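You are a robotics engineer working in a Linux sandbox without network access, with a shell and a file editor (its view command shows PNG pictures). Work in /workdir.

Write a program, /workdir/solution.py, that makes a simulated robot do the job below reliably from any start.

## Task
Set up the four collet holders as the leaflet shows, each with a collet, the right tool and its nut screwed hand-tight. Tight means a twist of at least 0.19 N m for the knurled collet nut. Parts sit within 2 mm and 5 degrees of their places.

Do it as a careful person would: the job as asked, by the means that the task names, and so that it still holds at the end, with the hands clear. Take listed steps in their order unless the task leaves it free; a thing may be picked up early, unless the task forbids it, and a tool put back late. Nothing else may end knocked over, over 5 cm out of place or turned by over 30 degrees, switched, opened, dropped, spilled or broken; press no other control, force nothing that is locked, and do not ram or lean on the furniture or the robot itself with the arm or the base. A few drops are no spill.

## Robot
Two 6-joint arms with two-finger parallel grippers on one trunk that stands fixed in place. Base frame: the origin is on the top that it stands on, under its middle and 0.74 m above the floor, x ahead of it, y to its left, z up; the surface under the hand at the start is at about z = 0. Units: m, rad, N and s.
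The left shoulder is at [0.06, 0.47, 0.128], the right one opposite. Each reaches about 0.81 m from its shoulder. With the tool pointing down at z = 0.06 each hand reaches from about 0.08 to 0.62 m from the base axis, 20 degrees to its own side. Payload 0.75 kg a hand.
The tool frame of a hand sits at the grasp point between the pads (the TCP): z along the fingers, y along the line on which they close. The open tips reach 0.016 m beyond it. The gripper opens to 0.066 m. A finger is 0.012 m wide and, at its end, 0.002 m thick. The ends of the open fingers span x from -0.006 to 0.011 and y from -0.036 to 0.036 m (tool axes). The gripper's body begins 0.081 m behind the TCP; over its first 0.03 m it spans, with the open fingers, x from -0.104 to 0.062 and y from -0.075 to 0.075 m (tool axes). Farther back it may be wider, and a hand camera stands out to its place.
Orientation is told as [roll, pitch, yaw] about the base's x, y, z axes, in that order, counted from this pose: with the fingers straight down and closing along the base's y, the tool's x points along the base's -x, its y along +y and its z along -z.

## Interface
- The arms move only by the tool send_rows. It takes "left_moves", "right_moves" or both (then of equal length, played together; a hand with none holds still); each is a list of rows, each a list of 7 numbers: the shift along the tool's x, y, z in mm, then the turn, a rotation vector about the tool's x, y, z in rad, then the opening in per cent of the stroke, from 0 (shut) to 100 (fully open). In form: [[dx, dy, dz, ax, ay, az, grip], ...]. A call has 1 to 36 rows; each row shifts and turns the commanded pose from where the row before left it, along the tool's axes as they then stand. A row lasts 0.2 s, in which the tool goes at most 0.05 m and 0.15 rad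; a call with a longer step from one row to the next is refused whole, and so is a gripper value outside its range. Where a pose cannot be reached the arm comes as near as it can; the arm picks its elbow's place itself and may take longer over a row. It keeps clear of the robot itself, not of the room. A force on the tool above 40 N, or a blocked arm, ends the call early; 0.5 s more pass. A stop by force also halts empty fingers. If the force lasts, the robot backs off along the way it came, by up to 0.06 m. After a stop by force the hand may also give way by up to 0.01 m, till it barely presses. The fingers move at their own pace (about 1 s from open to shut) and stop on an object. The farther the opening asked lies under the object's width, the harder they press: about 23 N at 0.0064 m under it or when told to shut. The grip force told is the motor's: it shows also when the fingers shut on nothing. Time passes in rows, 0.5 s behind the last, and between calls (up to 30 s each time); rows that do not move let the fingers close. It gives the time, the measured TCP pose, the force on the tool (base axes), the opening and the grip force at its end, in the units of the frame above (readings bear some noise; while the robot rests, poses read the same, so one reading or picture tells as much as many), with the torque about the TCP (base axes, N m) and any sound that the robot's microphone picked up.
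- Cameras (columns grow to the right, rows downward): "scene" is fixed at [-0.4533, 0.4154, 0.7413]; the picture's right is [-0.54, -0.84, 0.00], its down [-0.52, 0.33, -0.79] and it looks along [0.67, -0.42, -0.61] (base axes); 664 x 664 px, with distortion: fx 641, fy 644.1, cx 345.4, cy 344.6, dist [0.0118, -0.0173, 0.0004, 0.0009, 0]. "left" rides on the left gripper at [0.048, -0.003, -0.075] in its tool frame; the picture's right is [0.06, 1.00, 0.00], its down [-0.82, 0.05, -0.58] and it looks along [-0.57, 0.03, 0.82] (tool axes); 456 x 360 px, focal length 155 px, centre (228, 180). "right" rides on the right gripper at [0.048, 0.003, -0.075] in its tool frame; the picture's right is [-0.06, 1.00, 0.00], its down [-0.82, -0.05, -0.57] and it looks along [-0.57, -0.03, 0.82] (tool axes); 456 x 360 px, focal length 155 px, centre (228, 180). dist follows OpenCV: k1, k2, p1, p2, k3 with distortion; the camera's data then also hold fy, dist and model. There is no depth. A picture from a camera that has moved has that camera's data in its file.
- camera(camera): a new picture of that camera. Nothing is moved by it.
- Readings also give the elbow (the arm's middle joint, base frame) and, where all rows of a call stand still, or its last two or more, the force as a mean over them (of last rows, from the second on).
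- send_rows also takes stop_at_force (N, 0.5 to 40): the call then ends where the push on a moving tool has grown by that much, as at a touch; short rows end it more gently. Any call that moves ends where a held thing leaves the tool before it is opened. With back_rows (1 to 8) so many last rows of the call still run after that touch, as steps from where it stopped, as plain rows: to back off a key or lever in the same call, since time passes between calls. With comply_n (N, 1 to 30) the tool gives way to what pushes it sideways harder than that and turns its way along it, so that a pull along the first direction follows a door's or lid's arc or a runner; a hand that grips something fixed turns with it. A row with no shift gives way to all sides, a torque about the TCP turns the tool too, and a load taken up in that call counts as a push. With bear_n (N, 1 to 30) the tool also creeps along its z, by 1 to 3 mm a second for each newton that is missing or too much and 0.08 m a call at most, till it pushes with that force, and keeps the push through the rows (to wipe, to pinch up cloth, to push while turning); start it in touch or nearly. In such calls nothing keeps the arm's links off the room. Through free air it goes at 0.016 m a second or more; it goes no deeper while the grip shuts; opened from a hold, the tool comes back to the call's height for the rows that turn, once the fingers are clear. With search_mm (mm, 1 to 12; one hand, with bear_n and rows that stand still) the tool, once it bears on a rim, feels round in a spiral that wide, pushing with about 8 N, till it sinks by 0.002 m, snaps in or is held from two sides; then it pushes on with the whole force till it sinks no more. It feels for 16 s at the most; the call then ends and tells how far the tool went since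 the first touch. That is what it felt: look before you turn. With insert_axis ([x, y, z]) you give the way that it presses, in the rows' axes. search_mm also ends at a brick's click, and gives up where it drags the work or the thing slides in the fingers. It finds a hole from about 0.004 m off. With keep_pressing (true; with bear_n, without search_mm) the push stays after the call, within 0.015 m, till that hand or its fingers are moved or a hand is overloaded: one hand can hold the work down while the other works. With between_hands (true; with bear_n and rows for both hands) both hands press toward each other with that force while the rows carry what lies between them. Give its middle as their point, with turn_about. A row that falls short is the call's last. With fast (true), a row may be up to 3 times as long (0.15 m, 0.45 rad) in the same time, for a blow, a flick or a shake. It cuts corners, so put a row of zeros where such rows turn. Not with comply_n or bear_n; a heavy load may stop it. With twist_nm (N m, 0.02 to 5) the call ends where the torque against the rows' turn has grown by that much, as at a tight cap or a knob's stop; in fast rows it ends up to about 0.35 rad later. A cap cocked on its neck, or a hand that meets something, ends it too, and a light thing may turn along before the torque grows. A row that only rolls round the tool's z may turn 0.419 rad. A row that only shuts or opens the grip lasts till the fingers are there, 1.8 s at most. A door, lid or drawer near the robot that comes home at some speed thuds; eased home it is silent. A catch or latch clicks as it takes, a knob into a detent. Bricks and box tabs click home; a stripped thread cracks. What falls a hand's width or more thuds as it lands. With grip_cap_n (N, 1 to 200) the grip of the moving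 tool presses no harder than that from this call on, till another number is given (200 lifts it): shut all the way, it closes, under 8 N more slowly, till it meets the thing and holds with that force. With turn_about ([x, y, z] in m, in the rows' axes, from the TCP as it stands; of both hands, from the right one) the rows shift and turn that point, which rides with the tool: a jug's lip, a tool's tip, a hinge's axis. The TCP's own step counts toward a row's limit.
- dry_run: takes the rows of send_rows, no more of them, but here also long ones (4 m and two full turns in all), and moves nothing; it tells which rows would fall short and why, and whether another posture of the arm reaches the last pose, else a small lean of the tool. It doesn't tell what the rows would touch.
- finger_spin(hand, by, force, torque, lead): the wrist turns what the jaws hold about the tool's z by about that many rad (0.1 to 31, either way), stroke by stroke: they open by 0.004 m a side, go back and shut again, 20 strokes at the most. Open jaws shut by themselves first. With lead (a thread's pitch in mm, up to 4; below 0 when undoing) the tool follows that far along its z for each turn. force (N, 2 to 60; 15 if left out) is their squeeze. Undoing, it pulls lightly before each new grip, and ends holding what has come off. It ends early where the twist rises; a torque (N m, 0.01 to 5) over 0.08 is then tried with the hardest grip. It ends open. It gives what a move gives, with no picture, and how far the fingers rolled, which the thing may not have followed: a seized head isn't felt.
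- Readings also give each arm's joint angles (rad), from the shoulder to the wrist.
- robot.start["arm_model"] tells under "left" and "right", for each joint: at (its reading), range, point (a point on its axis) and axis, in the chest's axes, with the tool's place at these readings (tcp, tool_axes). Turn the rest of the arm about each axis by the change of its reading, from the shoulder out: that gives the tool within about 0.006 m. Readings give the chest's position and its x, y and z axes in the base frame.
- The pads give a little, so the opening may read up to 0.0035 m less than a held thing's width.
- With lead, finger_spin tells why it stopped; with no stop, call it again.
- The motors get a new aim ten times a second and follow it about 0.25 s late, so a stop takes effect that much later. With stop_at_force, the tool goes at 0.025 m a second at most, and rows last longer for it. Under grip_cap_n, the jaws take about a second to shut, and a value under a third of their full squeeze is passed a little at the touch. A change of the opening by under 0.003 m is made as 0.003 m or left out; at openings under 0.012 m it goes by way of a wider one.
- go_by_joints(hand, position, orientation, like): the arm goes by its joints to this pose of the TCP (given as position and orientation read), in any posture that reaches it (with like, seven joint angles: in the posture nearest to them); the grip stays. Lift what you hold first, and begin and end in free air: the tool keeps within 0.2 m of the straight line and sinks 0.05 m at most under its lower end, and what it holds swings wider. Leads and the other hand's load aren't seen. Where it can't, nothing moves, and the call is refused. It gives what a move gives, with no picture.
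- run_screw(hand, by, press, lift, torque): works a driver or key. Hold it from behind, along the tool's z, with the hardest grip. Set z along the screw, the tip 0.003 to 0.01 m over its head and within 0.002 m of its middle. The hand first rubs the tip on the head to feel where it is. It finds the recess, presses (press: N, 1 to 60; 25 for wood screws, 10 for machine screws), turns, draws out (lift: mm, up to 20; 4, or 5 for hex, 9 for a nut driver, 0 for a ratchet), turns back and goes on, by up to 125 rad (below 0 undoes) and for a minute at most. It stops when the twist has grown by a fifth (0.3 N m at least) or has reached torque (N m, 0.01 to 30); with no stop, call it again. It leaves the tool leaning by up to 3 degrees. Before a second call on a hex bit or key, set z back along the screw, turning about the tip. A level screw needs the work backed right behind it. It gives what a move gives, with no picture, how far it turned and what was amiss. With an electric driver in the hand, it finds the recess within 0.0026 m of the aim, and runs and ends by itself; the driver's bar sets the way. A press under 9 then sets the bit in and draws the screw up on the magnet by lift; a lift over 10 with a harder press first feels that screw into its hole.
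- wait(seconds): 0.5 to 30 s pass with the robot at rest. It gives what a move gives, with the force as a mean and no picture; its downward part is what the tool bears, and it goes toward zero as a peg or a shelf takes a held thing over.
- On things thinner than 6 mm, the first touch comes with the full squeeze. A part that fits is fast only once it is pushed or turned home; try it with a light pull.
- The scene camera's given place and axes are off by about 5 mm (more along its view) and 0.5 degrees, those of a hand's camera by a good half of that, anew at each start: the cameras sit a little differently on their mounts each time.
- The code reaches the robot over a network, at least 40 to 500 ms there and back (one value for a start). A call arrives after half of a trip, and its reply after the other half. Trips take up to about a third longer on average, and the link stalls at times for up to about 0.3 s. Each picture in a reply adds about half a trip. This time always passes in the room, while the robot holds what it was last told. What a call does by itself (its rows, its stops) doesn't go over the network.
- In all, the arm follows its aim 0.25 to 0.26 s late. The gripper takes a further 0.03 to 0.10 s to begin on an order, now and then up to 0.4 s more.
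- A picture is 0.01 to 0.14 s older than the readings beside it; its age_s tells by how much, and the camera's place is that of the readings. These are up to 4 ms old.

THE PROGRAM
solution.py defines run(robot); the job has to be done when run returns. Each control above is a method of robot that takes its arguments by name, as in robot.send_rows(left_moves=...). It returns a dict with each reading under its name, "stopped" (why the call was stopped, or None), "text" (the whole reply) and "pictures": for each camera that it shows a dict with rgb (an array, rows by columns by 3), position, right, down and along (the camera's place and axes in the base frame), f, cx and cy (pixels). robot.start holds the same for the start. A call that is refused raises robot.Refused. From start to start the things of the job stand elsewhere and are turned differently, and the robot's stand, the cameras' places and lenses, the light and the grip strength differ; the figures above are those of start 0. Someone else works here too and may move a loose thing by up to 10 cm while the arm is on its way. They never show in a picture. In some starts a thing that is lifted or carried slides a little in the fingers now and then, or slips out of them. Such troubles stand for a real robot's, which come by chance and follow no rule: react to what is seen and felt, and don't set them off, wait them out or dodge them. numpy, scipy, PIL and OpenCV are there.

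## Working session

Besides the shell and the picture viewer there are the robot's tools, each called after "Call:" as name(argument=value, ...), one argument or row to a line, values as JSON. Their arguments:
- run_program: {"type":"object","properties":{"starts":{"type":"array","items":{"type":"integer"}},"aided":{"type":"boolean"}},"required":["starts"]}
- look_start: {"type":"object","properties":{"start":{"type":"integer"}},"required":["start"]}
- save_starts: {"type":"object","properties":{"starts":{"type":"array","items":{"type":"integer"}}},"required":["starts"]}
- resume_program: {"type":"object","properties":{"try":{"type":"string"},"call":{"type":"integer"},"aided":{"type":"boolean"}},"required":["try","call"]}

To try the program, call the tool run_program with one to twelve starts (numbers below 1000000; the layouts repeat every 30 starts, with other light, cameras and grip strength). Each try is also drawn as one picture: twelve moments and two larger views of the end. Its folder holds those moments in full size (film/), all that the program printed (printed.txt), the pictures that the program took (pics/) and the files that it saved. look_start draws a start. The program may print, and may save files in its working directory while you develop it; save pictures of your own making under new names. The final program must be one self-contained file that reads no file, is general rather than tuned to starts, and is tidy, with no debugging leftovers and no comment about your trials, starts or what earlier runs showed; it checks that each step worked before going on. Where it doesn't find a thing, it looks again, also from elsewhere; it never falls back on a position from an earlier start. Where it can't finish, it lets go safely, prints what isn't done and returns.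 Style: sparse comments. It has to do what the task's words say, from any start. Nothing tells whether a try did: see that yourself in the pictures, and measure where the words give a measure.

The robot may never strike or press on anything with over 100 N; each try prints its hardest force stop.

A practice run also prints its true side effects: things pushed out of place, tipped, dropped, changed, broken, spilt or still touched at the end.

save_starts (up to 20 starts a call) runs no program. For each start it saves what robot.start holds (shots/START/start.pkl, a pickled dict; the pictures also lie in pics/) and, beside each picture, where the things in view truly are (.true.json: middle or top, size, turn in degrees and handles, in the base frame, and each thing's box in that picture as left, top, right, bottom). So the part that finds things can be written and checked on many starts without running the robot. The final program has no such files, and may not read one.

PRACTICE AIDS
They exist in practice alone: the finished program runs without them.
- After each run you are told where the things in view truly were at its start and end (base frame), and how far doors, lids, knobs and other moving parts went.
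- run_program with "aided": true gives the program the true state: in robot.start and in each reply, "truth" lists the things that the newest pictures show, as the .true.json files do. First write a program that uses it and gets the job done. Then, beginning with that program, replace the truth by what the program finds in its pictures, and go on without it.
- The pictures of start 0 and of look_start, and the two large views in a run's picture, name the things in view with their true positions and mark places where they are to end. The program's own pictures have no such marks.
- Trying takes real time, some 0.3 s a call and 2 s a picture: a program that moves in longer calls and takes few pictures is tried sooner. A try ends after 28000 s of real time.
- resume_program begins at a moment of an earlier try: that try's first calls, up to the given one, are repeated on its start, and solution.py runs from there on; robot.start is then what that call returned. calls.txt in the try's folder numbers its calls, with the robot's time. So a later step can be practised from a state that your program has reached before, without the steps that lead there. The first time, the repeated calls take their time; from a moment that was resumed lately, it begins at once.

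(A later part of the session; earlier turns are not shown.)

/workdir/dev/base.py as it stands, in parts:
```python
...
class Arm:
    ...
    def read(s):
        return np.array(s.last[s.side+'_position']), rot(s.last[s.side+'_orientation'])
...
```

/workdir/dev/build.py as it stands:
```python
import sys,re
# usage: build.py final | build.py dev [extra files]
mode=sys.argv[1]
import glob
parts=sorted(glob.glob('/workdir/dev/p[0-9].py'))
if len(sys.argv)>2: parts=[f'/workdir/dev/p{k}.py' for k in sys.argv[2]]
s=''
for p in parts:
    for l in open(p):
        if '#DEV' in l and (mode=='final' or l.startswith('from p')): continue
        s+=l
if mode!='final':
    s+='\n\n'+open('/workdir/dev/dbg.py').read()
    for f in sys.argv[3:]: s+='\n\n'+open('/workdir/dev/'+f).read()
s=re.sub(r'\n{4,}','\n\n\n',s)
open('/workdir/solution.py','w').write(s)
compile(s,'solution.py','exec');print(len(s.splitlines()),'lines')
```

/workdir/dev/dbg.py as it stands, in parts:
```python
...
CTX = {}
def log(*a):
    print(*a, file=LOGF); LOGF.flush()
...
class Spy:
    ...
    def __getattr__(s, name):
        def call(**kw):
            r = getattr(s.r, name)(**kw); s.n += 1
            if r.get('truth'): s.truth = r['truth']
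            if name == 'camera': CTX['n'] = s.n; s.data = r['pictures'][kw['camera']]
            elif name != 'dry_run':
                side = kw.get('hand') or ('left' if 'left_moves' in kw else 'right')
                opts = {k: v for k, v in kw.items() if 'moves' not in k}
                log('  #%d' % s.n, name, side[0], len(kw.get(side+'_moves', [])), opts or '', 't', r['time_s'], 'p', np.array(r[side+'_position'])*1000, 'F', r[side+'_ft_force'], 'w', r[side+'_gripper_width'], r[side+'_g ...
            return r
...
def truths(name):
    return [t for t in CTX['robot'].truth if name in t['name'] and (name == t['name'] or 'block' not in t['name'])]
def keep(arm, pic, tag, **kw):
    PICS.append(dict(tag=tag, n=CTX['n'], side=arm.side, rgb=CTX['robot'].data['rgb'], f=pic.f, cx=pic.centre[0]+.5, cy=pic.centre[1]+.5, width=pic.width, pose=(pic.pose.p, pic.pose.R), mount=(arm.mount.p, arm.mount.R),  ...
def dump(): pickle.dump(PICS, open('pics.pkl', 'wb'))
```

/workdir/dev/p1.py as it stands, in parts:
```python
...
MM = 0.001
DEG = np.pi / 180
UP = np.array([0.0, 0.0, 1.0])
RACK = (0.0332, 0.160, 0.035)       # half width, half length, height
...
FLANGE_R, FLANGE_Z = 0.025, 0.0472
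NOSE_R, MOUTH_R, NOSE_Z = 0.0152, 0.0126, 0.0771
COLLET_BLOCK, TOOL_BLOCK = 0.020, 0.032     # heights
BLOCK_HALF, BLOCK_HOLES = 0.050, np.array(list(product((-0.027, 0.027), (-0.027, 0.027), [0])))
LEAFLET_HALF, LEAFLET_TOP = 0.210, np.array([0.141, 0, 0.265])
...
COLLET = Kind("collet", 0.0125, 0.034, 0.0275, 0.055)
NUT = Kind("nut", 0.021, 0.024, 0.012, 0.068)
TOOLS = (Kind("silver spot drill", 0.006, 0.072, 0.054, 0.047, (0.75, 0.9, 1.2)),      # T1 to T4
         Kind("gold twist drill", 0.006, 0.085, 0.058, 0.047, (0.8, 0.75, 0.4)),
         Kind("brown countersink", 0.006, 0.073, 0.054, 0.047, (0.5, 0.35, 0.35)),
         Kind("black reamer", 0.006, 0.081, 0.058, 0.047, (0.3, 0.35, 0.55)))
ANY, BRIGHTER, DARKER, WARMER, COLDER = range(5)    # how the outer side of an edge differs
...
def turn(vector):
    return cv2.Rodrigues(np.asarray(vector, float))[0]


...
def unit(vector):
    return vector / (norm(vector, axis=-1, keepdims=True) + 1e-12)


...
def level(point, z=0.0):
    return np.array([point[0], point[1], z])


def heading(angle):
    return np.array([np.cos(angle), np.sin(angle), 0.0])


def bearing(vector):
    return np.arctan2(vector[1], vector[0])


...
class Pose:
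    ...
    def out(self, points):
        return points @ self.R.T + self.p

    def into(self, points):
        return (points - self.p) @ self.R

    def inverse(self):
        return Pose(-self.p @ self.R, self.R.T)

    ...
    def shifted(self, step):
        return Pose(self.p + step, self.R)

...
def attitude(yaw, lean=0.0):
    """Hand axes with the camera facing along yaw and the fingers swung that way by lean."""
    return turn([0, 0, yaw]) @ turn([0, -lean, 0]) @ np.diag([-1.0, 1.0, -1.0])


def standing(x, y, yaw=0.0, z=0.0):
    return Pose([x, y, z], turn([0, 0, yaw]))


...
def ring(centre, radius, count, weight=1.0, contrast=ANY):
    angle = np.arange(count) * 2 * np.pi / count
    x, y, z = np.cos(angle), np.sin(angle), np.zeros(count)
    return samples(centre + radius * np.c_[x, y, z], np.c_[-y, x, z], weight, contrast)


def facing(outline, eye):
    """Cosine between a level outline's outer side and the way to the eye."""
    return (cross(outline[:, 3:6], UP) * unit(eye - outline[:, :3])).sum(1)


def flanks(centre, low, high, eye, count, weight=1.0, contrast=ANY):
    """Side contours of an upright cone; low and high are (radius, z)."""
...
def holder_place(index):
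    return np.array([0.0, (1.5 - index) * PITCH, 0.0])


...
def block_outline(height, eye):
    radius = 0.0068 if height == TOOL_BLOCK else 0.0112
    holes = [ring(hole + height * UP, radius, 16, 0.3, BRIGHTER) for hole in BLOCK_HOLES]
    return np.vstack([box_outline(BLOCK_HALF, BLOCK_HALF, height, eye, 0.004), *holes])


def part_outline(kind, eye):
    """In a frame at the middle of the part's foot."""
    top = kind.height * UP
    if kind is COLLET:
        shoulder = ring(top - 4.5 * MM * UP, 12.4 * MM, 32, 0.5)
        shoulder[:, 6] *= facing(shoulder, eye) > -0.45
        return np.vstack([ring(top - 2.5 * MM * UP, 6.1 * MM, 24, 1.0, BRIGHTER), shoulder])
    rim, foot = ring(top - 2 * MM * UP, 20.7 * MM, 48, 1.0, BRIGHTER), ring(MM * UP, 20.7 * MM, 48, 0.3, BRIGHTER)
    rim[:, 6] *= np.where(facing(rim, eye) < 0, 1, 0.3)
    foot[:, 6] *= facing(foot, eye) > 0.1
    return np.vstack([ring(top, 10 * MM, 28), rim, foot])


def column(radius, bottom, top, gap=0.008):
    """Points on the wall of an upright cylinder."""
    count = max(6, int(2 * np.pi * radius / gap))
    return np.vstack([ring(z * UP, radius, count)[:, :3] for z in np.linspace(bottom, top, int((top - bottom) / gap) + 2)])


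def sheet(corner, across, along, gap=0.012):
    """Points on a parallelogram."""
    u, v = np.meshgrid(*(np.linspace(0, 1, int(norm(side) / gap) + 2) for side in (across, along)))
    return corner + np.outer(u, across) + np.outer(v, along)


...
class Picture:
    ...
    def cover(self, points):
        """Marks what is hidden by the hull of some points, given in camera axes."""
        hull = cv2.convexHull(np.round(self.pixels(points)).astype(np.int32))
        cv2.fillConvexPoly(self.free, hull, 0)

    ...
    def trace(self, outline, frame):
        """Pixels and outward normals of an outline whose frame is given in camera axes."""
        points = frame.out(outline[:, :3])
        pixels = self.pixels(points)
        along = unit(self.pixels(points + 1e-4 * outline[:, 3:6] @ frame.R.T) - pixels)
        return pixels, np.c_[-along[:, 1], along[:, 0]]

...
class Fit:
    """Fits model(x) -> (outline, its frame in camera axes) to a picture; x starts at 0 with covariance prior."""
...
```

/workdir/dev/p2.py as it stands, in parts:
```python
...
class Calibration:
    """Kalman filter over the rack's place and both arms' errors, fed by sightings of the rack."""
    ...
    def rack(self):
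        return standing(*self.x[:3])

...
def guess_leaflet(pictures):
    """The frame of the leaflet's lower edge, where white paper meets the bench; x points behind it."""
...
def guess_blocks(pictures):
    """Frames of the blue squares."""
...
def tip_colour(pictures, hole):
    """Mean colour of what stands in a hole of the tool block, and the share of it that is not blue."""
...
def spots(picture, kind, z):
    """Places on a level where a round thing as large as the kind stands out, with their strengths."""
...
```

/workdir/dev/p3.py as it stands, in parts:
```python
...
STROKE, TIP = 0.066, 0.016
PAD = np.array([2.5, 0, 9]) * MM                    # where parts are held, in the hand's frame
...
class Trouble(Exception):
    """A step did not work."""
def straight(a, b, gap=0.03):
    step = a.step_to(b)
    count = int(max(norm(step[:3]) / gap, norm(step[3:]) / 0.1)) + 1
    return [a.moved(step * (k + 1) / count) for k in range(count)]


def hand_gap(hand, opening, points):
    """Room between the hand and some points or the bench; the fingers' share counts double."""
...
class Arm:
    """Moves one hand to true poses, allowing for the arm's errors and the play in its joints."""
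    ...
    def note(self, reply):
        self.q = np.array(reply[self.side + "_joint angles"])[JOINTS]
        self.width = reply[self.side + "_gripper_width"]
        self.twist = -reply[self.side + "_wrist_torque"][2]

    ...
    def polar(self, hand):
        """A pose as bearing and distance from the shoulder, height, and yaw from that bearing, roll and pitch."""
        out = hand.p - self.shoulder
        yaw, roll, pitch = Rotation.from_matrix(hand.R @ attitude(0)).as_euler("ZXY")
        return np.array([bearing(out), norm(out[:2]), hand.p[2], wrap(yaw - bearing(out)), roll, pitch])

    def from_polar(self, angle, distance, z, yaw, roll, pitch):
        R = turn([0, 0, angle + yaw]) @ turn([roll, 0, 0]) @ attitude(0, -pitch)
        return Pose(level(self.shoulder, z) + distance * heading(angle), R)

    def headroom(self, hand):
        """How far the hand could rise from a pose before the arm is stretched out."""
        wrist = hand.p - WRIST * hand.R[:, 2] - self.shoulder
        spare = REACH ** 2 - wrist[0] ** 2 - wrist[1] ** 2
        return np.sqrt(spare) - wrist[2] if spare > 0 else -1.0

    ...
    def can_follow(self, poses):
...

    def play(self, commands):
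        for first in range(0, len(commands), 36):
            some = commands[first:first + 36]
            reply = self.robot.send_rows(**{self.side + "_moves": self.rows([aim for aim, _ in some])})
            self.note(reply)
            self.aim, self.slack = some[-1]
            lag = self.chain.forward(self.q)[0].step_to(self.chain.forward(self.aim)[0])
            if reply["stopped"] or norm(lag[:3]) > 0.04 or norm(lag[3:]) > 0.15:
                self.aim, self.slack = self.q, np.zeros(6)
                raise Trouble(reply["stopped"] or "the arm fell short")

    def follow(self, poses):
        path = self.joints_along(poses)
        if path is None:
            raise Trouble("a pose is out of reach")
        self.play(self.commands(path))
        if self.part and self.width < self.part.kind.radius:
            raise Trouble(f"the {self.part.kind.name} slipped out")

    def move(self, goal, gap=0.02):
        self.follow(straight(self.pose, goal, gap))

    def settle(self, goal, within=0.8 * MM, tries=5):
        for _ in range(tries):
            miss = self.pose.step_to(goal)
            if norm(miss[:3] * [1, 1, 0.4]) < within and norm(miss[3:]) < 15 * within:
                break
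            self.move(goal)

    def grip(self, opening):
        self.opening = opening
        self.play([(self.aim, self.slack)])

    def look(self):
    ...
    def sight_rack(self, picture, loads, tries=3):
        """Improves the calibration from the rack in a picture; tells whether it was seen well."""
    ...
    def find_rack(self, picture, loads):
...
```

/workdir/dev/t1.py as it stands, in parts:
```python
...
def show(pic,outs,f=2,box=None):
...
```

```bash
cd /workdir && python3 - <<'E'
import re
s=open('dev/p1.py').read()
s=s.replace('''        return np.vstack([ring(top - 2.5 * MM * UP, 6.1 * MM, 24, 1.0, BRIGHTER), shoulder])
''','''        return np.vstack([ring(top - 2.5 * MM * UP, 6.1 * MM, 24, 1.0, BRIGHTER), shoulder])
    if kind is not NUT:
        foot = ring(0.5 * MM * UP, kind.radius, 24)
        foot[:, 6] *= facing(foot, eye) > 0.05
        return np.vstack([foot, flanks(np.zeros(3), (kind.radius, MM), (kind.radius, 0.045), eye, 20)])
''')
open('dev/p1.py','w').write(s)
s=open('dev/dbg.py').read()
s=s.replace("def keep(arm, pic, tag, **kw):","def keep(arm, pic, tag='', **kw):")
s=s.replace("truth=CTX['robot'].truth, **kw))","truth=CTX['robot'].truth, held=arm.part and (arm.part.kind.name, arm.held.p, arm.held.R), **kw))")
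s=s.replace("{k: v for k, v in r.items() if not k.startswith(('left_', 'right_', 'left joints', 'right joints', 'chest', 'text', 'pictures', 'truth', 'time_s', 'stopped'))} or '')","'tw', r[side+'_wrist_torque'][2], {k: v for k, v in r.items() if not k.startswith(('left', 'right', 'chest', 'text', 'pictures', 'truth', 'time_s', 'stopped'))} or '')")
s+='''def say(tag, job, kind, near):
    if not CTX['robot'].truth: return log(tag)
    name = {'collet': 'collet', 'nut': 'knurled collet nut'}.get(kind.name, kind.name.split(' ', 1)[-1])
    T = truths(name); x = job.calibration.x
    off = level([.1855 + .05*round((x[0]-.1855)/.05) - x[0], .05*round(x[1]/.05) - x[1]])
    if not T: return log('TRUTH', tag, name, 'not shown')
    t = min(T, key=lambda t: norm(np.array(t['centre']) - near - kind.height/2*UP))
    log('TRUTH', tag, name, 'centre-mine', (np.array(t['centre']) - off - near - kind.height/2*UP)*1000, 'tilt', t['tilt'], 'z', t['foot_top_z'], 'at', t['centre'])
def run(robot):
    robot = Spy(robot); t0 = _time.process_time()
    try:
        (globals().get('experiment') or RUN)(robot)
    except Exception:
        import traceback; log(traceback.format_exc()); print(traceback.format_exc()[-900:])
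    finally:
        log('END cpu %.0f' % (_time.process_time() - t0)); dump()
'''
s="RUN = globals().get('run')\n"+s
open('dev/dbg.py','w').write(s)
E
cat > dev/p4.py <<'E'
from p3 import *  #DEV


# ---------------------------------------------------------------- the bench

class Part:
    def __init__(self, kind, pose):
        self.kind, self.pose = kind, pose

    def points(self):
        return self.pose.out(column(self.kind.radius, 0, self.kind.height))


def fit_frame(picture, outline, frame, prior, tries=3):
    """Fits a level thing's place, and its yaw if the prior has a fourth number; gives the frame and the fit."""
    def moved(x):
        return frame.moved(np.r_[x[:3], 0, 0, x[3:].sum()])

    def model(x):
        seen = picture.pose.inverse() @ moved(x)
        return outline(seen.inverse().p), seen

    fit = Fit(picture, model, prior, tries)
    trace("frame", picture, fit)  #DEV
    return moved(fit.x), fit


class Bench:
    """What stands where."""

    def __init__(self, calibration):
        self.calibration = calibration
        self.leaflet, self.blocks, self.parts = None, {}, []
        self.loads = [[] for _ in range(4)]

    def holder(self, index):
        return self.calibration.rack().out(holder_place(index))

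    def cylinders(self):
        return [[(kind.radius + MM, kind.seat, kind.seat + kind.height) for kind in load] for load in self.loads]

    def points(self, skip=None):
        """Points on everything that a hand has to keep clear of."""
        def slab(frame, half_x, half_y, height):
            return frame.out(sheet([-half_x, -half_y, height], [2 * half_x, 0, 0], [0, 2 * half_y, 0]))

        clouds = [column(0.045, 0, 0.045), slab(self.calibration.rack(), *RACK)]
        for index, load in enumerate(self.cylinders()):
            shapes = [(FLANGE_R, RACK[2], FLANGE_Z), (NOSE_R, FLANGE_Z, NOSE_Z), *load]
            clouds += [self.holder(index) + column(*shape) for shape in shapes]
        clouds += [slab(frame, BLOCK_HALF, BLOCK_HALF, height) for height, frame in self.blocks.items()]
        clouds += [part.points() for part in self.parts if part is not skip]
        if self.leaflet:
            clouds.append(self.leaflet.out(sheet([0, -LEAFLET_HALF, 0], [0, 2 * LEAFLET_HALF, 0], LEAFLET_TOP)))
        return np.vstack(clouds)

    def on_block(self, height, place):
        return height in self.blocks and abs(self.blocks[height].into(place)[:2]).max() < BLOCK_HALF

    def is_open(self, place):
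        """Whether a collet or nut can stand at a place."""
        behind, along, _ = self.leaflet.into(place) if self.leaflet else (-1, 0, 0)
        return not ((abs(self.calibration.rack().into(place)[:2]) < np.add(RACK[:2], 0.008)).all()
                    or (behind > -0.005 and abs(along) < LEAFLET_HALF + 0.01) or self.on_block(TOOL_BLOCK, place)
                    or norm(place[:2]) < 0.06 or norm(abs(place[:2]) - [0.06, 0.47]) < 0.105)

    def note_parts(self, pictures):
        """Adds the collets and nuts that the pictures show."""
        for kind, z in ((NUT, 0.022), (COLLET, 0.036)):
            seen = [(steepness, place) for picture in pictures for place, strength in spots(picture, kind, z)
                    for steepness in [unit(picture.pose.p - place)[2]] if strength > 0.55 and steepness > 0.6]
            for _, place in sorted(seen, key=lambda sighting: -sighting[0]):
                if self.is_open(place) and all(norm((place - part.pose.p)[:2]) > kind.radius + part.kind.radius
                                               for part in self.parts):
                    floor = 0.010 if self.on_block(COLLET_BLOCK, place) else 0.0
                    self.parts.append(Part(kind, standing(*place[:2], z=floor)))
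                    say("noted", self, kind, self.parts[-1].pose.p)  #DEV

    def fit_block(self, picture, height, frame, spread):
        frame, fit = fit_frame(picture, lambda eye: block_outline(height, eye), frame,
                               [spread, spread, 3 * MM, 10 * spread])
        return frame, fit.score * min(1, fit.seen / 40)

    def note_blocks(self, pictures):
        """Finds the blocks; the one with the tools lies to the right of the rack."""
        for frame in guess_blocks(pictures):
            height = TOOL_BLOCK if self.calibration.rack().into(frame.p)[1] < 0 else COLLET_BLOCK
            self.blocks[height] = frame
            log("block", height, frame.p * 1000, bearing(frame.R[:, 0]) / DEG)  #DEV

    def note_tools(self, pictures):
        """Tells the tools in the block apart by their colours."""
        block = self.blocks[TOOL_BLOCK]
        holes = block.out(BLOCK_HOLES) + 0.007 * UP
        colours = [tip_colour(pictures, level(hole)) for hole in holes]
        if min(map(len, colours)) == 0:
            return
        colours = [np.median(colour, 0) for colour in colours]
        for hole, colour in zip(holes, colours):  #DEV
            T = [t for t in CTX["robot"].truth or [] if t["name"] in ("spot drill", "twist drill", "countersink", "reamer")]  #DEV
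            log("COLOUR", T and min(T, key=lambda t: norm((t["centre"] - hole)[:2]))["name"], colour)  #DEV
        order = min(permutations(range(4)), key=lambda order: sum(
            norm(np.log(colours[hole] / kind.colour)) for hole, kind in zip(order, TOOLS)))
        self.parts = [part for part in self.parts if part.kind not in TOOLS]
        self.parts += [Part(kind, Pose(holes[hole], np.eye(3))) for hole, kind in zip(order, TOOLS)]
        for part in self.parts[-4:]:  #DEV
            say("noted", self, part.kind, part.pose.p)  #DEV

    def locate(self, picture, part, spread):
        """Corrects a part's place from a close picture; tells whether it is there."""
        if part.kind in TOOLS:
            old = self.blocks[TOOL_BLOCK]
            new, score = self.fit_block(picture, TOOL_BLOCK, old, spread)
            if score < 0.4:
                return False
            for other in self.parts:
                if other.kind in TOOLS and self.on_block(TOOL_BLOCK, other.pose.p):
                    other.pose = Pose(new.out(old.into(other.pose.p)), other.pose.R)
            self.blocks[TOOL_BLOCK] = new
            return True
        frame, fit = fit_frame(picture, lambda eye: part_outline(part.kind, eye), part.pose,
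                               [spread, spread, min(spread, 3 * MM)])
        if fit.score < 0.45 or fit.seen < 15:
            return False
        part.pose = frame
        return True


# ---------------------------------------------------------------- the job

LEANS = np.array([0, 10, -10, 20, -20, 30, -30, 38, 45, 52]) * DEG
SPINS = np.arange(24) * 15 * DEG


def hold_on(kind, lean):
    """A part's pose in the hand that holds it."""
    R = attitude(0, lean)
    pad = PAD * [0.5, 1, 1] if kind is NUT else PAD
    return Pose(kind.hold * UP - R @ pad, R).inverse()


def opening_for(kind):
    return 2 * kind.radius + (0.016 if kind is NUT else 0.02)


class Job:
    def __init__(self, robot):
        self.calibration = Calibration()
        self.bench = Bench(self.calibration)
        self.arms = [Arm(robot, side, self.calibration) for side in ("left", "right")]

    # ---- getting about

    def gap(self, arm, hand, points):
        points = points[norm(points - hand.p, axis=1) < 0.28]
        if not len(points):
            return min(0.1, hand.p[2] - TIP)
        gap = min(hand_gap(hand, arm.opening or arm.width, points), 2 * (hand.p[2] - TIP))
        if arm.part:
            kind, frame = arm.part.kind, hand @ arm.held
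            local = frame.into(points)
            local[:, 2] -= np.clip(local[:, 2], 0, kind.height)
            sideways = np.maximum(norm(local[:, :2], axis=1) - kind.radius, 0)
            gap = min(gap, 2 * np.hypot(sideways, local[:, 2]).min(), 2 * frame.p[2])
        return gap

    def route(self, arm, goal, skip=None):
        """Poses up, across and down to a goal that keep clear of everything, or None."""
        start, points = arm.pose, self.bench.points(skip)
        a, b = arm.polar(start), arm.polar(goal)
        shares = np.linspace(0, 1, int((abs(b - a) / [0.045, 0.025, 1, 0.08, 0.08, 0.08]).max()) + 3)
        options = []
        for rise, pull in product((0, 0.03, 0.06, 0.1, 0.15), (0, 0.05, 0.12, -0.08)):
            across = []
            for share in shares:
                way = a + (b - a) * share
                way[1] = max(way[1] - pull * np.sin(np.pi * share), min(way[1], 0.24))
                way[2] = max(a[2], b[2]) + rise
                pose = arm.from_polar(*way)
                across.append(pose.shifted(min(0, arm.headroom(pose)) * UP))
            corners = [start, *across, goal]
            if min(pose.p[2] for pose in across) < min(a[2], b[2]) - 0.01:
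                continue
            gap = min(self.gap(arm, pose, points) for pose in across)
            if gap > 0.008:
                options.append((gap, [pose for p, q in zip(corners, corners[1:]) for pose in
                                      straight(p, q) + [q] * (q is across[0] or q is across[-1])]))
                if gap > 0.035 and arm.can_follow(options.pop()[1] if False else options[-1][1]):
                    return options[-1][1]
        tight = sorted((option for option in options if option[0] <= 0.035), key=lambda option: -option[0])
        return next((poses for _, poses in tight[:4] if arm.can_follow(poses)), None)

    def travel(self, arm, goal, skip=None):
        for other in self.arms:
            if other is not arm:
                self.park(other)
        poses = self.route(arm, goal, skip)
        if poses is None:
            raise Trouble("there is no clear way")
        arm.follow(poses)

    def park(self, arm):
        goal = Pose([0.30, 0.47 * arm.sign, 0.28], attitude(0))
        if norm(arm.pose.p - goal.p) > 0.05:
            arm.follow(self.route(arm, goal) or straight(arm.pose, goal))

    def view(self, arm, x, y, z, yaw=0.0, lean=0.0):
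        """A picture from a place, or None where the hand cannot go there."""
        try:
            arm.opening = STROKE
            self.travel(arm, Pose([x, y, z], attitude(yaw, lean)))
        except Trouble as trouble:
            log("no view", x, y, z, trouble)  #DEV
            return None
        return arm.look()

    # ---- looking round

    def calibrate(self, arm):
        """Finds the rack and learns the arm's errors from it."""
        bench, side = self.bench, arm.sign
        for x, y, yaw in ((0.28, 0.10, 0), (0.24, 0.04, 0.3), (0.34, 0.06, -0.3), (0.28, 0.16, -1.5), (0.2, 0.1, 0)):
            picture = self.view(arm, x, y * side, 0.3, yaw * side)
            if picture and arm.find_rack(picture, bench.cylinders()):
                break
        else:
            raise Trouble("the rack was not found")
        pictures = [picture]
        for x, y, z, yaw in ((0, 0.06, 0.17, -0.6), (0.02, 0.10, 0.17, 0.5), (-0.02, 0.2, 0.24, -1.4)):
            picture = self.view(arm, *self.calibration.rack().out(np.array([x, y * side, z])), yaw * side)
            if picture:
                arm.sight_rack(picture, bench.cylinders())
                pictures.append(picture)
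        return pictures

    def look_over(self, arm):
        views = ((0.30, 0.12, 0.27, 0, 0.4), (0.24, 0.02, 0.25, -1.57, 0), (0.24, 0.18, 0.25, -1.57, 0),
                 (0.26, 0.35, 0.25, -1.57, 0))
        pictures = [self.view(arm, x, y * arm.sign, z, yaw * arm.sign, lean) for x, y, z, yaw, lean in views]
        return [picture for picture in pictures if picture]

    def survey(self, first=False):
        bench, pictures = self.bench, []
        for arm in self.arms:
            pictures += (self.calibrate(arm) if first else []) + self.look_over(arm)
        for picture in pictures:
            picture.arm.place(picture)
        bench.leaflet = guess_leaflet(pictures) or bench.leaflet
        log("leaflet", bench.leaflet and (bench.leaflet.p * 1000, bearing(bench.leaflet.R[:, 0]) / DEG), "rack", self.calibration.x[:3] * 1000)  #DEV
        bench.parts = []
        bench.note_blocks(pictures)
        bench.note_parts(pictures)
        if TOOL_BLOCK in bench.blocks:
            self.study_tools()

    def study_tools(self):
        bench, arm, pictures = self.bench, self.arms[1], []
        for yaw in (0.0, 1.0):
            block = bench.blocks[TOOL_BLOCK]
            picture = self.view(arm, *level(block.p + 0.03 * heading(yaw), 0.16), yaw)
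            if picture:
                frame, score = bench.fit_block(picture, TOOL_BLOCK, block, 8 * MM)
                if score > 0.4:
                    bench.blocks[TOOL_BLOCK] = frame
                    pictures.append(picture)
        if pictures:
            bench.note_tools(pictures)

    # ---- choosing grips

    def best_hand(self, arm, place, held, opening, rise, margin, skip=None):
        """The clearest hand pose, at any turn about the vertical, that has the held part at a place."""
        points, rated = self.bench.points(skip), []
        points = points[norm(points - place, axis=1) < 0.33]
        for spin in SPINS:
            hand = standing(*place[:2], spin, place[2]) @ held.inverse()
            yaw = arm.polar(hand)[3]
            if abs(yaw) < 2.8 and arm.headroom(hand) > rise:
                gap = min(hand_gap(hand.shifted(z * UP), opening, points) for z in (0, 0.02, 0.05))
                if gap > margin:
                    across = abs(np.cos(bearing(hand.R[:, 1]) - bearing(self.calibration.rack().R[:, 1])))
                    rated.append((min(gap, 0.025) - 0.003 * abs(yaw) + 0.005 * across * (skip is None), hand))
        rated.sort(key=lambda option: -option[0])
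        return next((hand for _, hand in rated[:10] if arm.can_reach(hand, rise)), None)

    def seat_hand(self, arm, index, kind, held, margin):
        place = level(self.bench.holder(index), kind.seat + 4 * MM)
        rise = self.rim(index) + 0.008 - place[2]
        return self.best_hand(arm, place, held, opening_for(kind), rise, margin)

    def rim(self, index):
        """The height of what stands highest on a holder."""
        return max([NOSE_Z] + [kind.seat + kind.height for kind in self.bench.loads[index]])

    def plan(self, kind, index):
        """An arm, a part, a hold on it and the hand's pose for that, such that it can also be put in."""
        waiting = [i for i in range(4) if kind not in self.bench.loads[i]]
        towards = 1 if index == min(waiting) else -1
        parts = sorted((part for part in self.bench.parts if part.kind is kind), key=lambda part: -towards * part.pose.p[1])
        arms = sorted(self.arms, key=lambda arm: norm(arm.shoulder - self.bench.holder(index)))
        seats = {}
        for part, margin, lean, arm in product(parts, (0.012, 0.005), LEANS, arms):
            held = hold_on(kind, lean)
            if (arm, lean, margin) not in seats:
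                seats[arm, lean, margin] = self.seat_hand(arm, index, kind, held, margin)
            if seats[arm, lean, margin]:
                hand = self.best_hand(arm, part.pose.p, held, opening_for(kind), 0.07, margin, part)
                if hand:
                    log("PLAN", kind.name, index, arm.side, "lean %.0f margin %.0f" % (lean / DEG, margin * 1000), "at", part.pose.p * 1000, "yaw %.0f" % (arm.polar(hand)[3] / DEG))  #DEV
                    return arm, part, held, hand
        raise Trouble(f"no {kind.name} was found within reach")

    # ---- handling

    def check_hold(self, arm, picture, spread=2 * MM):
        """Measures how the part sits in the fingers, and masks it in the picture."""
        kind, held = arm.part.kind, arm.held

        def moved(x):
            return held.moved(np.array([x[0], 0.15 * x[1], x[2], 0, x[3], 0]), PAD)

        def model(x):
            seen = arm.mount.inverse() @ moved(x)
            return part_outline(kind, seen.inverse().p), seen

        fit = Fit(picture, model, [spread, spread, spread, 12 * spread])
        trace("hold", picture, fit)  #DEV
        if fit.score > 0.35:
            arm.held = moved(fit.x)
        picture.cover((arm.mount.inverse() @ arm.held).out(column(kind.radius + 1.5 * MM, 0, kind.height)))
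        say("hold", self, kind, (arm.pose @ arm.held).p)  #DEV

    def pick(self, arm, part, held, hand):
        bench, kind = self.bench, part.kind

        def grasp(rise):
            return Pose(part.pose.p + rise * UP - hand.R @ held.p, hand.R)

        clear = kind.height - kind.hold + 0.014
        arm.opening = opening_for(kind)
        self.travel(arm, grasp(clear + min(0.045, arm.headroom(hand) - clear)), part)
        for spread, rise in ((8 * MM, clear), (3 * MM, 0)):
            if not bench.locate(arm.look(), part, spread):
                bench.parts.remove(part)
                raise Trouble(f"the {kind.name} is not where it was")
            say("located", self, kind, part.pose.p)  #DEV
            arm.move(grasp(rise), 0.01)
        arm.settle(grasp(0))
        if bench.locate(arm.look(), part, 2 * MM):
            arm.settle(grasp(0), 1.2 * MM)
        arm.grip(0)
        if abs(arm.width - 2 * kind.radius + MM) > 3 * MM:
            raise Trouble(f"the {kind.name} was missed")
        picture = arm.look()
        bench.locate(picture, part, 1.5 * MM)
        bench.parts.remove(part)
        spot = arm.pose.into(part.pose.p + kind.hold * UP) * [1, 0, 1]
        arm.part, arm.held = part, Pose(spot - kind.hold * held.R[:, 2], held.R)
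        log("held", (arm.held.p - held.p) * 1000)  #DEV
        say("gripped", self, kind, (arm.pose @ arm.held).p)  #DEV
        arm.move(arm.pose.shifted(0.035 * UP), 0.005)
        arm.move(arm.pose.shifted(0.02 * UP), 0.01)
        self.check_hold(arm, arm.look())

    def insert(self, arm, index):
        bench, kind = self.bench, arm.part.kind
        hand = self.seat_hand(arm, index, kind, arm.held, 0.004)
        if hand is None:
            raise Trouble(f"T{index + 1} cannot be reached")

        def over(z):
            R = Rotation.align_vectors([UP], [hand.R @ arm.held.R[:, 2]])[0].as_matrix() @ hand.R
            return Pose(level(bench.holder(index), z) - R @ arm.held.p, R)

        def line_up(z):
            picture = arm.look()
            self.check_hold(arm, picture, 1.5 * MM)
            if not arm.sight_rack(picture, bench.cylinders()):
                log("RACK NOT SEEN")  #DEV
            arm.settle(over(z))

        def lower(z):
            for _ in range(3):
                arm.move(over(max(z, (arm.pose @ arm.held).p[2] - 0.012)), 0.003)
                if (arm.pose @ arm.held).p[2] < z + 2.5 * MM:
                    return
            raise Trouble(f"the {kind.name} does not go into T{index + 1}")

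        rim = self.rim(index)
        self.travel(arm, over(rim + min(0.02, arm.headroom(over(rim)))))
        line_up(rim + 0.006)
        line_up(rim + 0.004)
        arm.look(); say("over", self, kind, level(bench.holder(index), rim + .004))  #DEV
        stops = np.arange(rim - 0.007, kind.seat + 0.009, -0.01)
        for z in [*stops, kind.seat + (0.004 if kind is NUT else 0.002)]:
            lower(z)
        arm.look(); say("down", self, kind, level(bench.holder(index), kind.seat))  #DEV
        arm.part = None
        arm.grip(opening_for(kind))
        arm.move(arm.pose.shifted(0.02 * UP), 0.01)
        bench.loads[index].append(kind)
        picture = arm.look()
        arm.sight_rack(picture, bench.cylinders())
        if kind not in TOOLS:
            fit_frame(picture, lambda eye: part_outline(kind, eye), standing(*bench.holder(index)[:2], z=kind.seat), [MM, MM, 4 * MM])
        say("SEATED", self, kind, level(bench.holder(index), kind.seat))  #DEV

    def tighten(self, index):
        bench, held = self.bench, hold_on(NUT, 0)
        arm = min(self.arms, key=lambda arm: norm(arm.shoulder - bench.holder(index)))
        radial = bearing(bench.holder(index) - arm.shoulder)

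        def hand(yaw, z):
            return standing(*bench.holder(index)[:2], radial + yaw, z) @ held.inverse()

        arm.opening = opening = 2 * NUT.radius + 0.01
        points, z = bench.points(), NUT.seat + 0.004
        yaws = np.arange(2.75, -2.8, -0.5)
        log("gaps", np.array([hand_gap(hand(yaw, z), opening, points) for yaw in yaws]) * 1000)  #DEV
        self.travel(arm, hand(0, z + 0.02))
        arm.sight_rack(arm.look(), bench.cylinders())
        arm.settle(hand(0, z + 0.01))
        turned, tight = 0.0, 0
        while tight < 2 and turned < 36:
            z = NUT.seat + max(0, 0.0045 - turned * 0.24 * MM)
            now = arm.polar(arm.pose)[3]
            arm.follow([hand(yaw, z) for yaw in np.linspace(now, yaws[0], int(abs(yaws[0] - now) / 0.12) + 2)])
            arm.settle(hand(yaws[0], z), 1.2 * MM)
            arm.grip(0)
            for _ in yaws[1:]:
                arm.move(arm.pose @ Pose([0, 0, 0.2 * MM], turn([0, 0, 0.5])))
                turned += 0.5
                if arm.twist < -0.27:
                    tight += 1
                    break
            log("STROKE turned", turned, "twist", arm.twist, "tight", tight)  #DEV
            arm.grip(opening)
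            arm.look(); say("stroke", self, NUT, level(bench.holder(index), NUT.seat))  #DEV
        arm.move(arm.pose.shifted(0.03 * UP))

    def mount(self, kind, index):
        for attempt in range(3):
            arm = None
            try:
                arm, part, held, hand = self.plan(kind, index)
                self.pick(arm, part, held, hand)
                self.insert(arm, index)
                return
            except Trouble as trouble:
                log("TROUBLE", kind.name, index, trouble)  #DEV
                print("TROUBLE", kind.name, index, trouble)  #DEV
                if arm:
                    arm.look()
                    arm.part = None
                    arm.grip(opening_for(kind))
                    arm.move(arm.pose.shifted(min(0.05, arm.headroom(arm.pose)) * UP))
                self.survey()
        raise Trouble(f"T{index + 1} has no {kind.name}")

    def run(self):
        self.survey(first=True)
        for index in (3, 2, 1, 0):
            self.mount(COLLET, index)
        for index in range(4):
            self.mount(TOOLS[index], index)
        for index in range(4):
            self.mount(NUT, index)
            self.tighten(index)
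        for arm in self.arms:
            self.park(arm)


def run(robot):
    Job(robot).run()
E
python3 - <<'E'
s=open('/workdir/dev/p4.py').read()
s=s.replace("arm.can_follow(options.pop()[1] if False else options[-1][1])","arm.can_follow(options[-1][1])")
s=s.replace("if arm.twist < -0.27:","if arm.twist > 0.27:")
open('/workdir/dev/p4.py','w').write(s)
s=open('/workdir/dev/p3.py').read()
s=s.replace('''self.twist = -reply[self.side + "_wrist_torque"][2]''','''self.twist = reply[self.side + "_wrist_torque"][2]''')
s=s.replace('''    def play(self, commands):''','''    def can_reach(self, goal, rise):
        """Whether the hand can come down to a pose from that far above it, whatever lies between."""
        a, b = self.polar(self.pose), self.polar(goal.shifted(rise * UP))
        poses = [self.from_polar(*(a + (b - a) * share)) for share in np.linspace(0.1, 1, 10)]
        poses = [pose.shifted(min(0.15, self.headroom(pose), max(0, 0.2 - pose.p[2])) * UP) for pose in poses]
        return self.can_follow(poses + straight(poses[-1], goal, 0.05))

    def play(self, commands):''')
open('/workdir/dev/p3.py','w').write(s)
E
python3 dev/build.py dev 1234
```

```text
1331 lines
```

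Call:
run_program(
  starts=[0],
  aided=true,
)

```text
start 0: the program ran to its end; ended at 624 s after 384 calls; force stops 0; side effects: none; picture: runs/013_start0/film.png
truly, at the start (base frame, m): collet middle [0.176, 0.364, 0.027], turned -101.0 degrees; spot drill middle [0.307, -0.229, 0.043], turned -71.0 degrees; collet middle [0.121, 0.234, 0.017], turned -143.0 degrees; twist drill middle [0.274, -0.297, 0.05], turned -31.0 degrees; collet middle [0.364, 0.3, 0.017], turned -99.0 degrees; countersink middle [0.325, -0.28, 0.044], turned 9.0 degrees; collet middle [0.219, 0.301, 0.027], turned -50.0 degrees; reamer middle [0.256, -0.246, 0.048], turned 49.0 degrees; knurled collet nut middle [0.202, 0.113, 0.012], turned 52.0 degrees; knurled collet nut middle [0.12, 0.163, 0.012], turned 42.0 degrees; knurled collet nut middle [0.192, -0.033, 0.012], turned -76.0 degrees; knurled collet nut middle [0.093, -0.075, 0.012], turned -138.0 degrees; collet block middle [0.197, 0.333, 0.01], turned -101.0 degrees; tool block middle [0.29, -0.263, 0.016], turned -71.0 degrees; leaflet middle [0.536, 0.043, 0.133], turned -78.0 degrees
truly, at the end (base frame, m): collet middle [0.285, 0.17, 0.072], turned -100.0 degrees; spot drill middle [0.307, -0.229, 0.043], turned -71.0 degrees; collet middle [0.285, -0.07, 0.072], turned -100.0 degrees; twist drill middle [0.274, -0.297, 0.05], turned -31.0 degrees; collet middle [0.285, 0.09, 0.072], turned -175.0 degrees; countersink middle [0.325, -0.28, 0.044], turned 9.0 degrees; collet middle [0.285, 0.01, 0.072], turned -46.0 degrees; reamer middle [0.256, -0.246, 0.048], turned 49.0 degrees; knurled collet nut middle [0.202, 0.113, 0.012], turned 52.0 degrees; knurled collet nut middle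 [0.12, 0.163, 0.012], turned 42.0 degrees; knurled collet nut middle [0.192, -0.033, 0.012], turned -76.0 degrees; knurled collet nut middle [0.093, -0.075, 0.012], turned -138.0 degrees; tool block middle [0.29, -0.263, 0.016], turned -71.0 degrees; collet block middle [0.197, 0.333, 0.01], turned -101.0 degrees; leaflet middle [0.536, 0.043, 0.133], turned -78.0 degrees
TROUBLE collet 2 there is no clear way
TROUBLE collet 0 the collet does not go into T1
TROUBLE collet 0 no collet was found within reach
TROUBLE collet 0 no collet was found within reach
Traceback (most recent call last):
  File "solution.py", line 1327, in run
    (globals().get('experiment') or RUN)(robot)
    ~~~~~~~~~~~~~~~~~~~~~~~~~~~~~~~~~~~~^^^^^^^
  File "solution.py", line 1274, in run
    Job(robot).run()
    ~~~~~~~~~~~~~~^^
  File "solution.py", line 1263, in run
    self.mount(COLLET, index)
    ~~~~~~~~~~^^^^^^^^^^^^^^^
  File "solution.py", line 1258, in mount
    raise Trouble(f"T{index + 1} has no {kind.name}")
<run_path>.Trouble: T1 has no collet
```

```bash
cd /workdir; grep -v '^  ' runs/013_start0/log.txt | cut -c1-150 | head -120; tail -1 runs/013_start0/log.txt
```

```text
leaflet (array([435.,  15.,   0.]), np.float64(12.0)) rack [275.14  47.01  -4.81]
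block 0.032 [ 278. -264.    0.] 20.0
block 0.02 [190. 328.   0.] -10.0
TRUTH noted knurled collet nut centre-mine [-7.63 -1.77  0.  ] tilt 0 z [0.0, 0.024] at [0.202, 0.113, 0.012]
TRUTH noted knurled collet nut centre-mine [-15.01  -5.13   0.  ] tilt 0 z [0.0, 0.024] at [0.192, -0.033, 0.012]
TRUTH noted knurled collet nut centre-mine [-12.09  -8.02   0.  ] tilt 0 z [0.0, 0.024] at [0.12, 0.163, 0.012]
TRUTH noted knurled collet nut centre-mine [-12.48  -3.45   0.  ] tilt 0 z [0.0, 0.024] at [0.093, -0.075, 0.012]
TRUTH noted collet centre-mine [ 0.34 -0.37  0.  ] tilt 0 z [0.01, 0.044] at [0.219, 0.301, 0.027]
TRUTH noted collet centre-mine [1.42 1.79 0.  ] tilt 0 z [0.01, 0.044] at [0.176, 0.364, 0.027]
TRUTH noted collet centre-mine [1.34 0.63 0.  ] tilt 0 z [0.0, 0.034] at [0.364, 0.3, 0.017]
TRUTH noted collet centre-mine [-1.09 -1.02  0.  ] tilt 0 z [0.0, 0.034] at [0.121, 0.234, 0.017]
TRUTH noted collet centre-mine [-182.58   29.79    0.  ] tilt 0 z [0.0, 0.034] at [0.364, 0.3, 0.017]
COLOUR twist drill [0.66 0.61 0.34]
COLOUR reamer [0.31 0.41 0.62]
COLOUR countersink [0.48 0.32 0.29]
COLOUR spot drill [0.69 0.81 1.05]
TRUTH noted spot drill centre-mine [-1.13 -1.8   0.21] tilt 0 z [0.007, 0.079] at [0.307, -0.229, 0.043]
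TRUTH noted twist drill centre-mine [ 0.12 -1.54  0.71] tilt 0 z [0.007, 0.092] at [0.274, -0.297, 0.05]
TRUTH noted countersink centre-mine [-0.14 -1.55  0.71] tilt 0 z [0.007, 0.08] at [0.325, -0.28, 0.044]
TRUTH noted reamer centre-mine [-0.88 -1.8   0.71] tilt 0 z [0.007, 0.088] at [0.256, -0.246, 0.048]
PLAN collet 3 left lean 10 margin 12 at [111.73 232.03   0.  ] yaw 3
TRUTH located collet centre-mine [-2.51 -5.95 -0.52] tilt 0 z [0.0, 0.034] at [0.121, 0.234, 0.017]
TRUTH located collet centre-mine [-3.26 -6.41 -2.04] tilt 0 z [0.0, 0.034] at [0.121, 0.234, 0.017]
held [-0.73 -0.   -0.9 ]
TRUTH gripped collet centre-mine [-3.94 -5.96 -2.32] tilt 0 z [0.0, 0.034] at [0.12, 0.234, 0.017]
TRUTH hold collet centre-mine [-3.07 -5.87 -2.74] tilt 0 z [0.055, 0.089] at [0.119, 0.236, 0.072]
TRUTH hold collet centre-mine [ 2.53 -0.96 -3.17] tilt 1 z [0.08, 0.115] at [0.289, -0.071, 0.098]
TRUTH hold collet centre-mine [ 1.72 -1.2  -2.92] tilt 1 z [0.079, 0.114] at [0.286, -0.072, 0.096]
TRUTH over collet centre-mine [ 2.04 -0.   -1.1 ] tilt 1 z [0.08, 0.114] at [0.287, -0.07, 0.097]
TRUTH down collet centre-mine [ 0.04 -1.    1.  ] tilt 1 z [0.056, 0.091] at [0.285, -0.071, 0.073]
TRUTH SEATED collet centre-mine [ 0.03 -0.   -0.  ] tilt 0 z [0.055, 0.089] at [0.285, -0.07, 0.072]
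PLAN collet 2 left lean -20 margin 12 at [536.22 267.23   0.  ] yaw 68
TROUBLE collet 2 there is no clear way
leaflet (array([435.,  15.,   0.]), np.float64(12.0)) rack [274.66  47.81  -4.45]
block 0.032 [ 282. -264.    0.] 20.0
block 0.02 [190. 332.   0.] -10.0
TRUTH noted knurled collet nut centre-mine [-5.81  2.85  0.  ] tilt 0 z [0.0, 0.024] at [0.202, 0.113, 0.012]
TRUTH noted knurled collet nut centre-mine [-5.08 -1.23  0.  ] tilt 0 z [0.0, 0.024] at [0.192, -0.033, 0.012]
TRUTH noted knurled collet nut centre-mine [-12.85  -7.33   0.  ] tilt 0 z [0.0, 0.024] at [0.12, 0.163, 0.012]
TRUTH noted knurled collet nut centre-mine [-12.08  -3.23   0.  ] tilt 0 z [0.0, 0.024] at [0.093, -0.075, 0.012]
TRUTH noted collet centre-mine [-0.14  1.89  0.  ] tilt 0 z [0.01, 0.044] at [0.176, 0.364, 0.027]
TRUTH noted collet centre-mine [0.86 4.89 0.  ] tilt 0 z [0.01, 0.044] at [0.219, 0.301, 0.027]
TRUTH noted collet centre-mine [1.15 1.67 0.  ] tilt 0 z [0.0, 0.034] at [0.364, 0.3, 0.017]
COLOUR twist drill [0.68 0.63 0.34]
COLOUR reamer [0.32 0.41 0.65]
COLOUR countersink [0.49 0.32 0.3 ]
COLOUR spot drill [0.68 0.8  1.06]
TRUTH noted spot drill centre-mine [-1.3  -1.4   0.44] tilt 0 z [0.007, 0.079] at [0.307, -0.229, 0.043]
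TRUTH noted twist drill centre-mine [-0.12 -1.11  0.94] tilt 0 z [0.007, 0.092] at [0.274, -0.297, 0.05]
TRUTH noted countersink centre-mine [-0.35 -1.16  0.94] tilt 0 z [0.007, 0.08] at [0.325, -0.28, 0.044]
TRUTH noted reamer centre-mine [-1.06 -1.34  0.94] tilt 0 z [0.007, 0.088] at [0.256, -0.246, 0.048]
PLAN collet 2 left lean 0 margin 12 at [207.3  293.93  10.  ] yaw 20
TRUTH located collet centre-mine [-2.26 -1.89 -0.99] tilt 0 z [0.01, 0.044] at [0.219, 0.301, 0.027]
TRUTH located collet centre-mine [-2.77 -2.03 -1.09] tilt 0 z [0.01, 0.044] at [0.219, 0.301, 0.027]
held [-1.5  -0.   -1.41]
TRUTH gripped collet centre-mine [-4.18 -2.38 -1.31] tilt 0 z [0.01, 0.044] at [0.218, 0.3, 0.027]
TRUTH hold collet centre-mine [-3.13 -1.92 -2.08] tilt 0 z [0.065, 0.099] at [0.217, 0.301, 0.082]
TRUTH hold collet centre-mine [ 0.41 -1.1  -2.54] tilt 1 z [0.088, 0.122] at [0.285, 0.01, 0.105]
TRUTH hold collet centre-mine [ 0.3   0.2  -3.13] tilt 0 z [0.08, 0.114] at [0.286, 0.01, 0.097]
TRUTH over collet centre-mine [ 0.65 -0.   -2.1 ] tilt 0 z [0.079, 0.113] at [0.286, 0.01, 0.096]
TRUTH down collet centre-mine [-0.35 -1.    2.  ] tilt 1 z [0.056, 0.091] at [0.285, 0.009, 0.074]
TRUTH SEATED collet centre-mine [-0.35 -0.   -0.  ] tilt 0 z [0.055, 0.089] at [0.285, 0.01, 0.072]
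PLAN collet 1 left lean 0 margin 12 at [352.   296.15   0.  ] yaw 60
TRUTH located collet centre-mine [-3.13  2.41 -0.93] tilt 0 z [0.0, 0.034] at [0.364, 0.3, 0.017]
TRUTH located collet centre-mine [-2.45  1.84 -3.27] tilt 0 z [0.0, 0.034] at [0.364, 0.3, 0.017]
held [ 0.63  0.   -1.82]
TRUTH gripped collet centre-mine [-2.14  2.42 -4.83] tilt 0 z [0.0, 0.034] at [0.364, 0.3, 0.017]
TRUTH hold collet centre-mine [-1.3   2.47 -5.59] tilt 0 z [0.054, 0.088] at [0.363, 0.301, 0.071]
TRUTH hold collet centre-mine [-0.4  -2.13 -4.42] tilt 1 z [0.089, 0.123] at [0.286, 0.089, 0.106]
TRUTH hold collet centre-mine [ 0.78 -1.46 -3.41] tilt 0 z [0.079, 0.113] at [0.286, 0.088, 0.096]
TRUTH over collet centre-mine [-0.65 -2.   -4.1 ] tilt 0 z [0.077, 0.111] at [0.285, 0.088, 0.094]
TRUTH down collet centre-mine [-0.65 -1.   -0.  ] tilt 0 z [0.055, 0.09] at [0.285, 0.089, 0.072]
TRUTH SEATED collet centre-mine [-0.67  0.   -0.  ] tilt 0 z [0.055, 0.089] at [0.285, 0.09, 0.072]
PLAN collet 0 left lean 0 margin 12 at [165.3  359.93  10.  ] yaw 1
TRUTH located collet centre-mine [-3.18 -2.03 -0.4 ] tilt 0 z [0.01, 0.044] at [0.176, 0.364, 0.027]
TRUTH located collet centre-mine [-4.44 -2.57 -0.88] tilt 0 z [0.01, 0.044] at [0.176, 0.364, 0.027]
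held [-0.86  0.   -1.9 ]
TRUTH gripped collet centre-mine [-4.24 -2.29 -1.09] tilt 0 z [0.01, 0.044] at [0.176, 0.364, 0.027]
TRUTH hold collet centre-mine [-3.71 -2.63 -2.17] tilt 1 z [0.066, 0.1] at [0.174, 0.364, 0.083]
TRUTH hold collet centre-mine [-0.8  -1.24 -4.19] tilt 1 z [0.088, 0.123] at [0.286, 0.17, 0.106]
TRUTH hold collet centre-mine [ 0.08 -2.52 -3.37] tilt 0 z [0.08, 0.114] at [0.286, 0.168, 0.097]
TRUTH over collet centre-mine [-0.11 -1.   -5.1 ] tilt 0 z [0.076, 0.11] at [0.286, 0.169, 0.093]
TROUBLE collet 0 the collet does not go into T1
leaflet (array([435.,  15.,   0.]), np.float64(12.0)) rack [275.18  47.96  -5.08]
block 0.02 [190. 332.   0.] -10.0
block 0.032 [ 282. -264.    0.] 20.0
TRUTH noted knurled collet nut centre-mine [-6.25  0.61  0.  ] tilt 0 z [0.0, 0.024] at [0.202, 0.113, 0.012]
TRUTH noted knurled collet nut centre-mine [-6.03 -0.91  0.  ] tilt 0 z [0.0, 0.024] at [0.192, -0.033, 0.012]
TRUTH noted knurled collet nut centre-mine [-11.7   -7.81   0.  ] tilt 0 z [0.0, 0.024] at [0.12, 0.163, 0.012]
TRUTH noted knurled collet nut centre-mine [-13.03  -2.91   0.  ] tilt 0 z [0.0, 0.024] at [0.093, -0.075, 0.012]
COLOUR twist drill [0.66 0.62 0.35]
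COLOUR reamer [0.29 0.37 0.61]
COLOUR countersink [0.51 0.34 0.28]
COLOUR spot drill [0.73 0.82 1.05]
TRUTH noted spot drill centre-mine [-1.55 -1.8   0.36] tilt 0 z [0.007, 0.079] at [0.307, -0.229, 0.043]
TRUTH noted twist drill centre-mine [-0.15 -1.62  0.86] tilt 0 z [0.007, 0.092] at [0.274, -0.297, 0.05]
TRUTH noted countersink centre-mine [-0.44 -1.5   0.86] tilt 0 z [0.007, 0.08] at [0.325, -0.28, 0.044]
TRUTH noted reamer centre-mine [-1.26 -1.91  0.86] tilt 0 z [0.007, 0.088] at [0.256, -0.246, 0.048]
TROUBLE collet 0 no collet was found within reach
leaflet (array([435.,  15.,   0.]), np.float64(12.0)) rack [275.18  47.96  -5.08]
block 0.02 [190. 332.   0.] -10.0
block 0.032 [ 282. -264.    0.] 20.0
TRUTH noted knurled collet nut centre-mine [-7.86 -1.93  0.  ] tilt 0 z [0.0, 0.024] at [0.192, -0.033, 0.012]
TRUTH noted knurled collet nut centre-mine [-5.61  0.37  0.  ] tilt 0 z [0.0, 0.024] at [0.202, 0.113, 0.012]
TRUTH noted knurled collet nut centre-mine [-11.67  -7.54   0.  ] tilt 0 z [0.0, 0.024] at [0.12, 0.163, 0.012]
TRUTH noted knurled collet nut centre-mine [-12.86  -3.93   0.  ] tilt 0 z [0.0, 0.024] at [0.093, -0.075, 0.012]
COLOUR twist drill [0.67 0.61 0.37]
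COLOUR reamer [0.3  0.38 0.62]
COLOUR countersink [0.55 0.36 0.32]
COLOUR spot drill [0.71 0.81 1.05]
TRUTH noted spot drill centre-mine [-1.18 -1.32  0.74] tilt 0 z [0.007, 0.079] at [0.307, -0.229, 0.043]
TRUTH noted twist drill centre-mine [ 0.16 -1.11  1.24] tilt 0 z [0.007, 0.092] at [0.274, -0.297, 0.05]
TRUTH noted countersink centre-mine [-0.12 -1.05  1.24] tilt 0 z [0.007, 0.08] at [0.325, -0.28, 0.044]
TRUTH noted reamer centre-mine [-0.9  -1.38  1.24] tilt 0 z [0.007, 0.088] at [0.256, -0.246, 0.048]
TROUBLE collet 0 no collet was found within reach
leaflet (array([435.,  15.,   0.]), np.float64(12.0)) rack [275.18  47.96  -5.08]
block 0.02 [190. 332.   0.] -10.0
block 0.032 [ 282. -264.    0.] 20.0
TRUTH noted knurled collet nut centre-mine [-7.   -0.73  0.  ] tilt 0 z [0.0, 0.024] at [0.192, -0.033, 0.012]
TRUTH noted knurled collet nut centre-mine [-4.71  1.53  0.  ] tilt 0 z [0.0, 0.024] at [0.202, 0.113, 0.012]
END cpu 45
```

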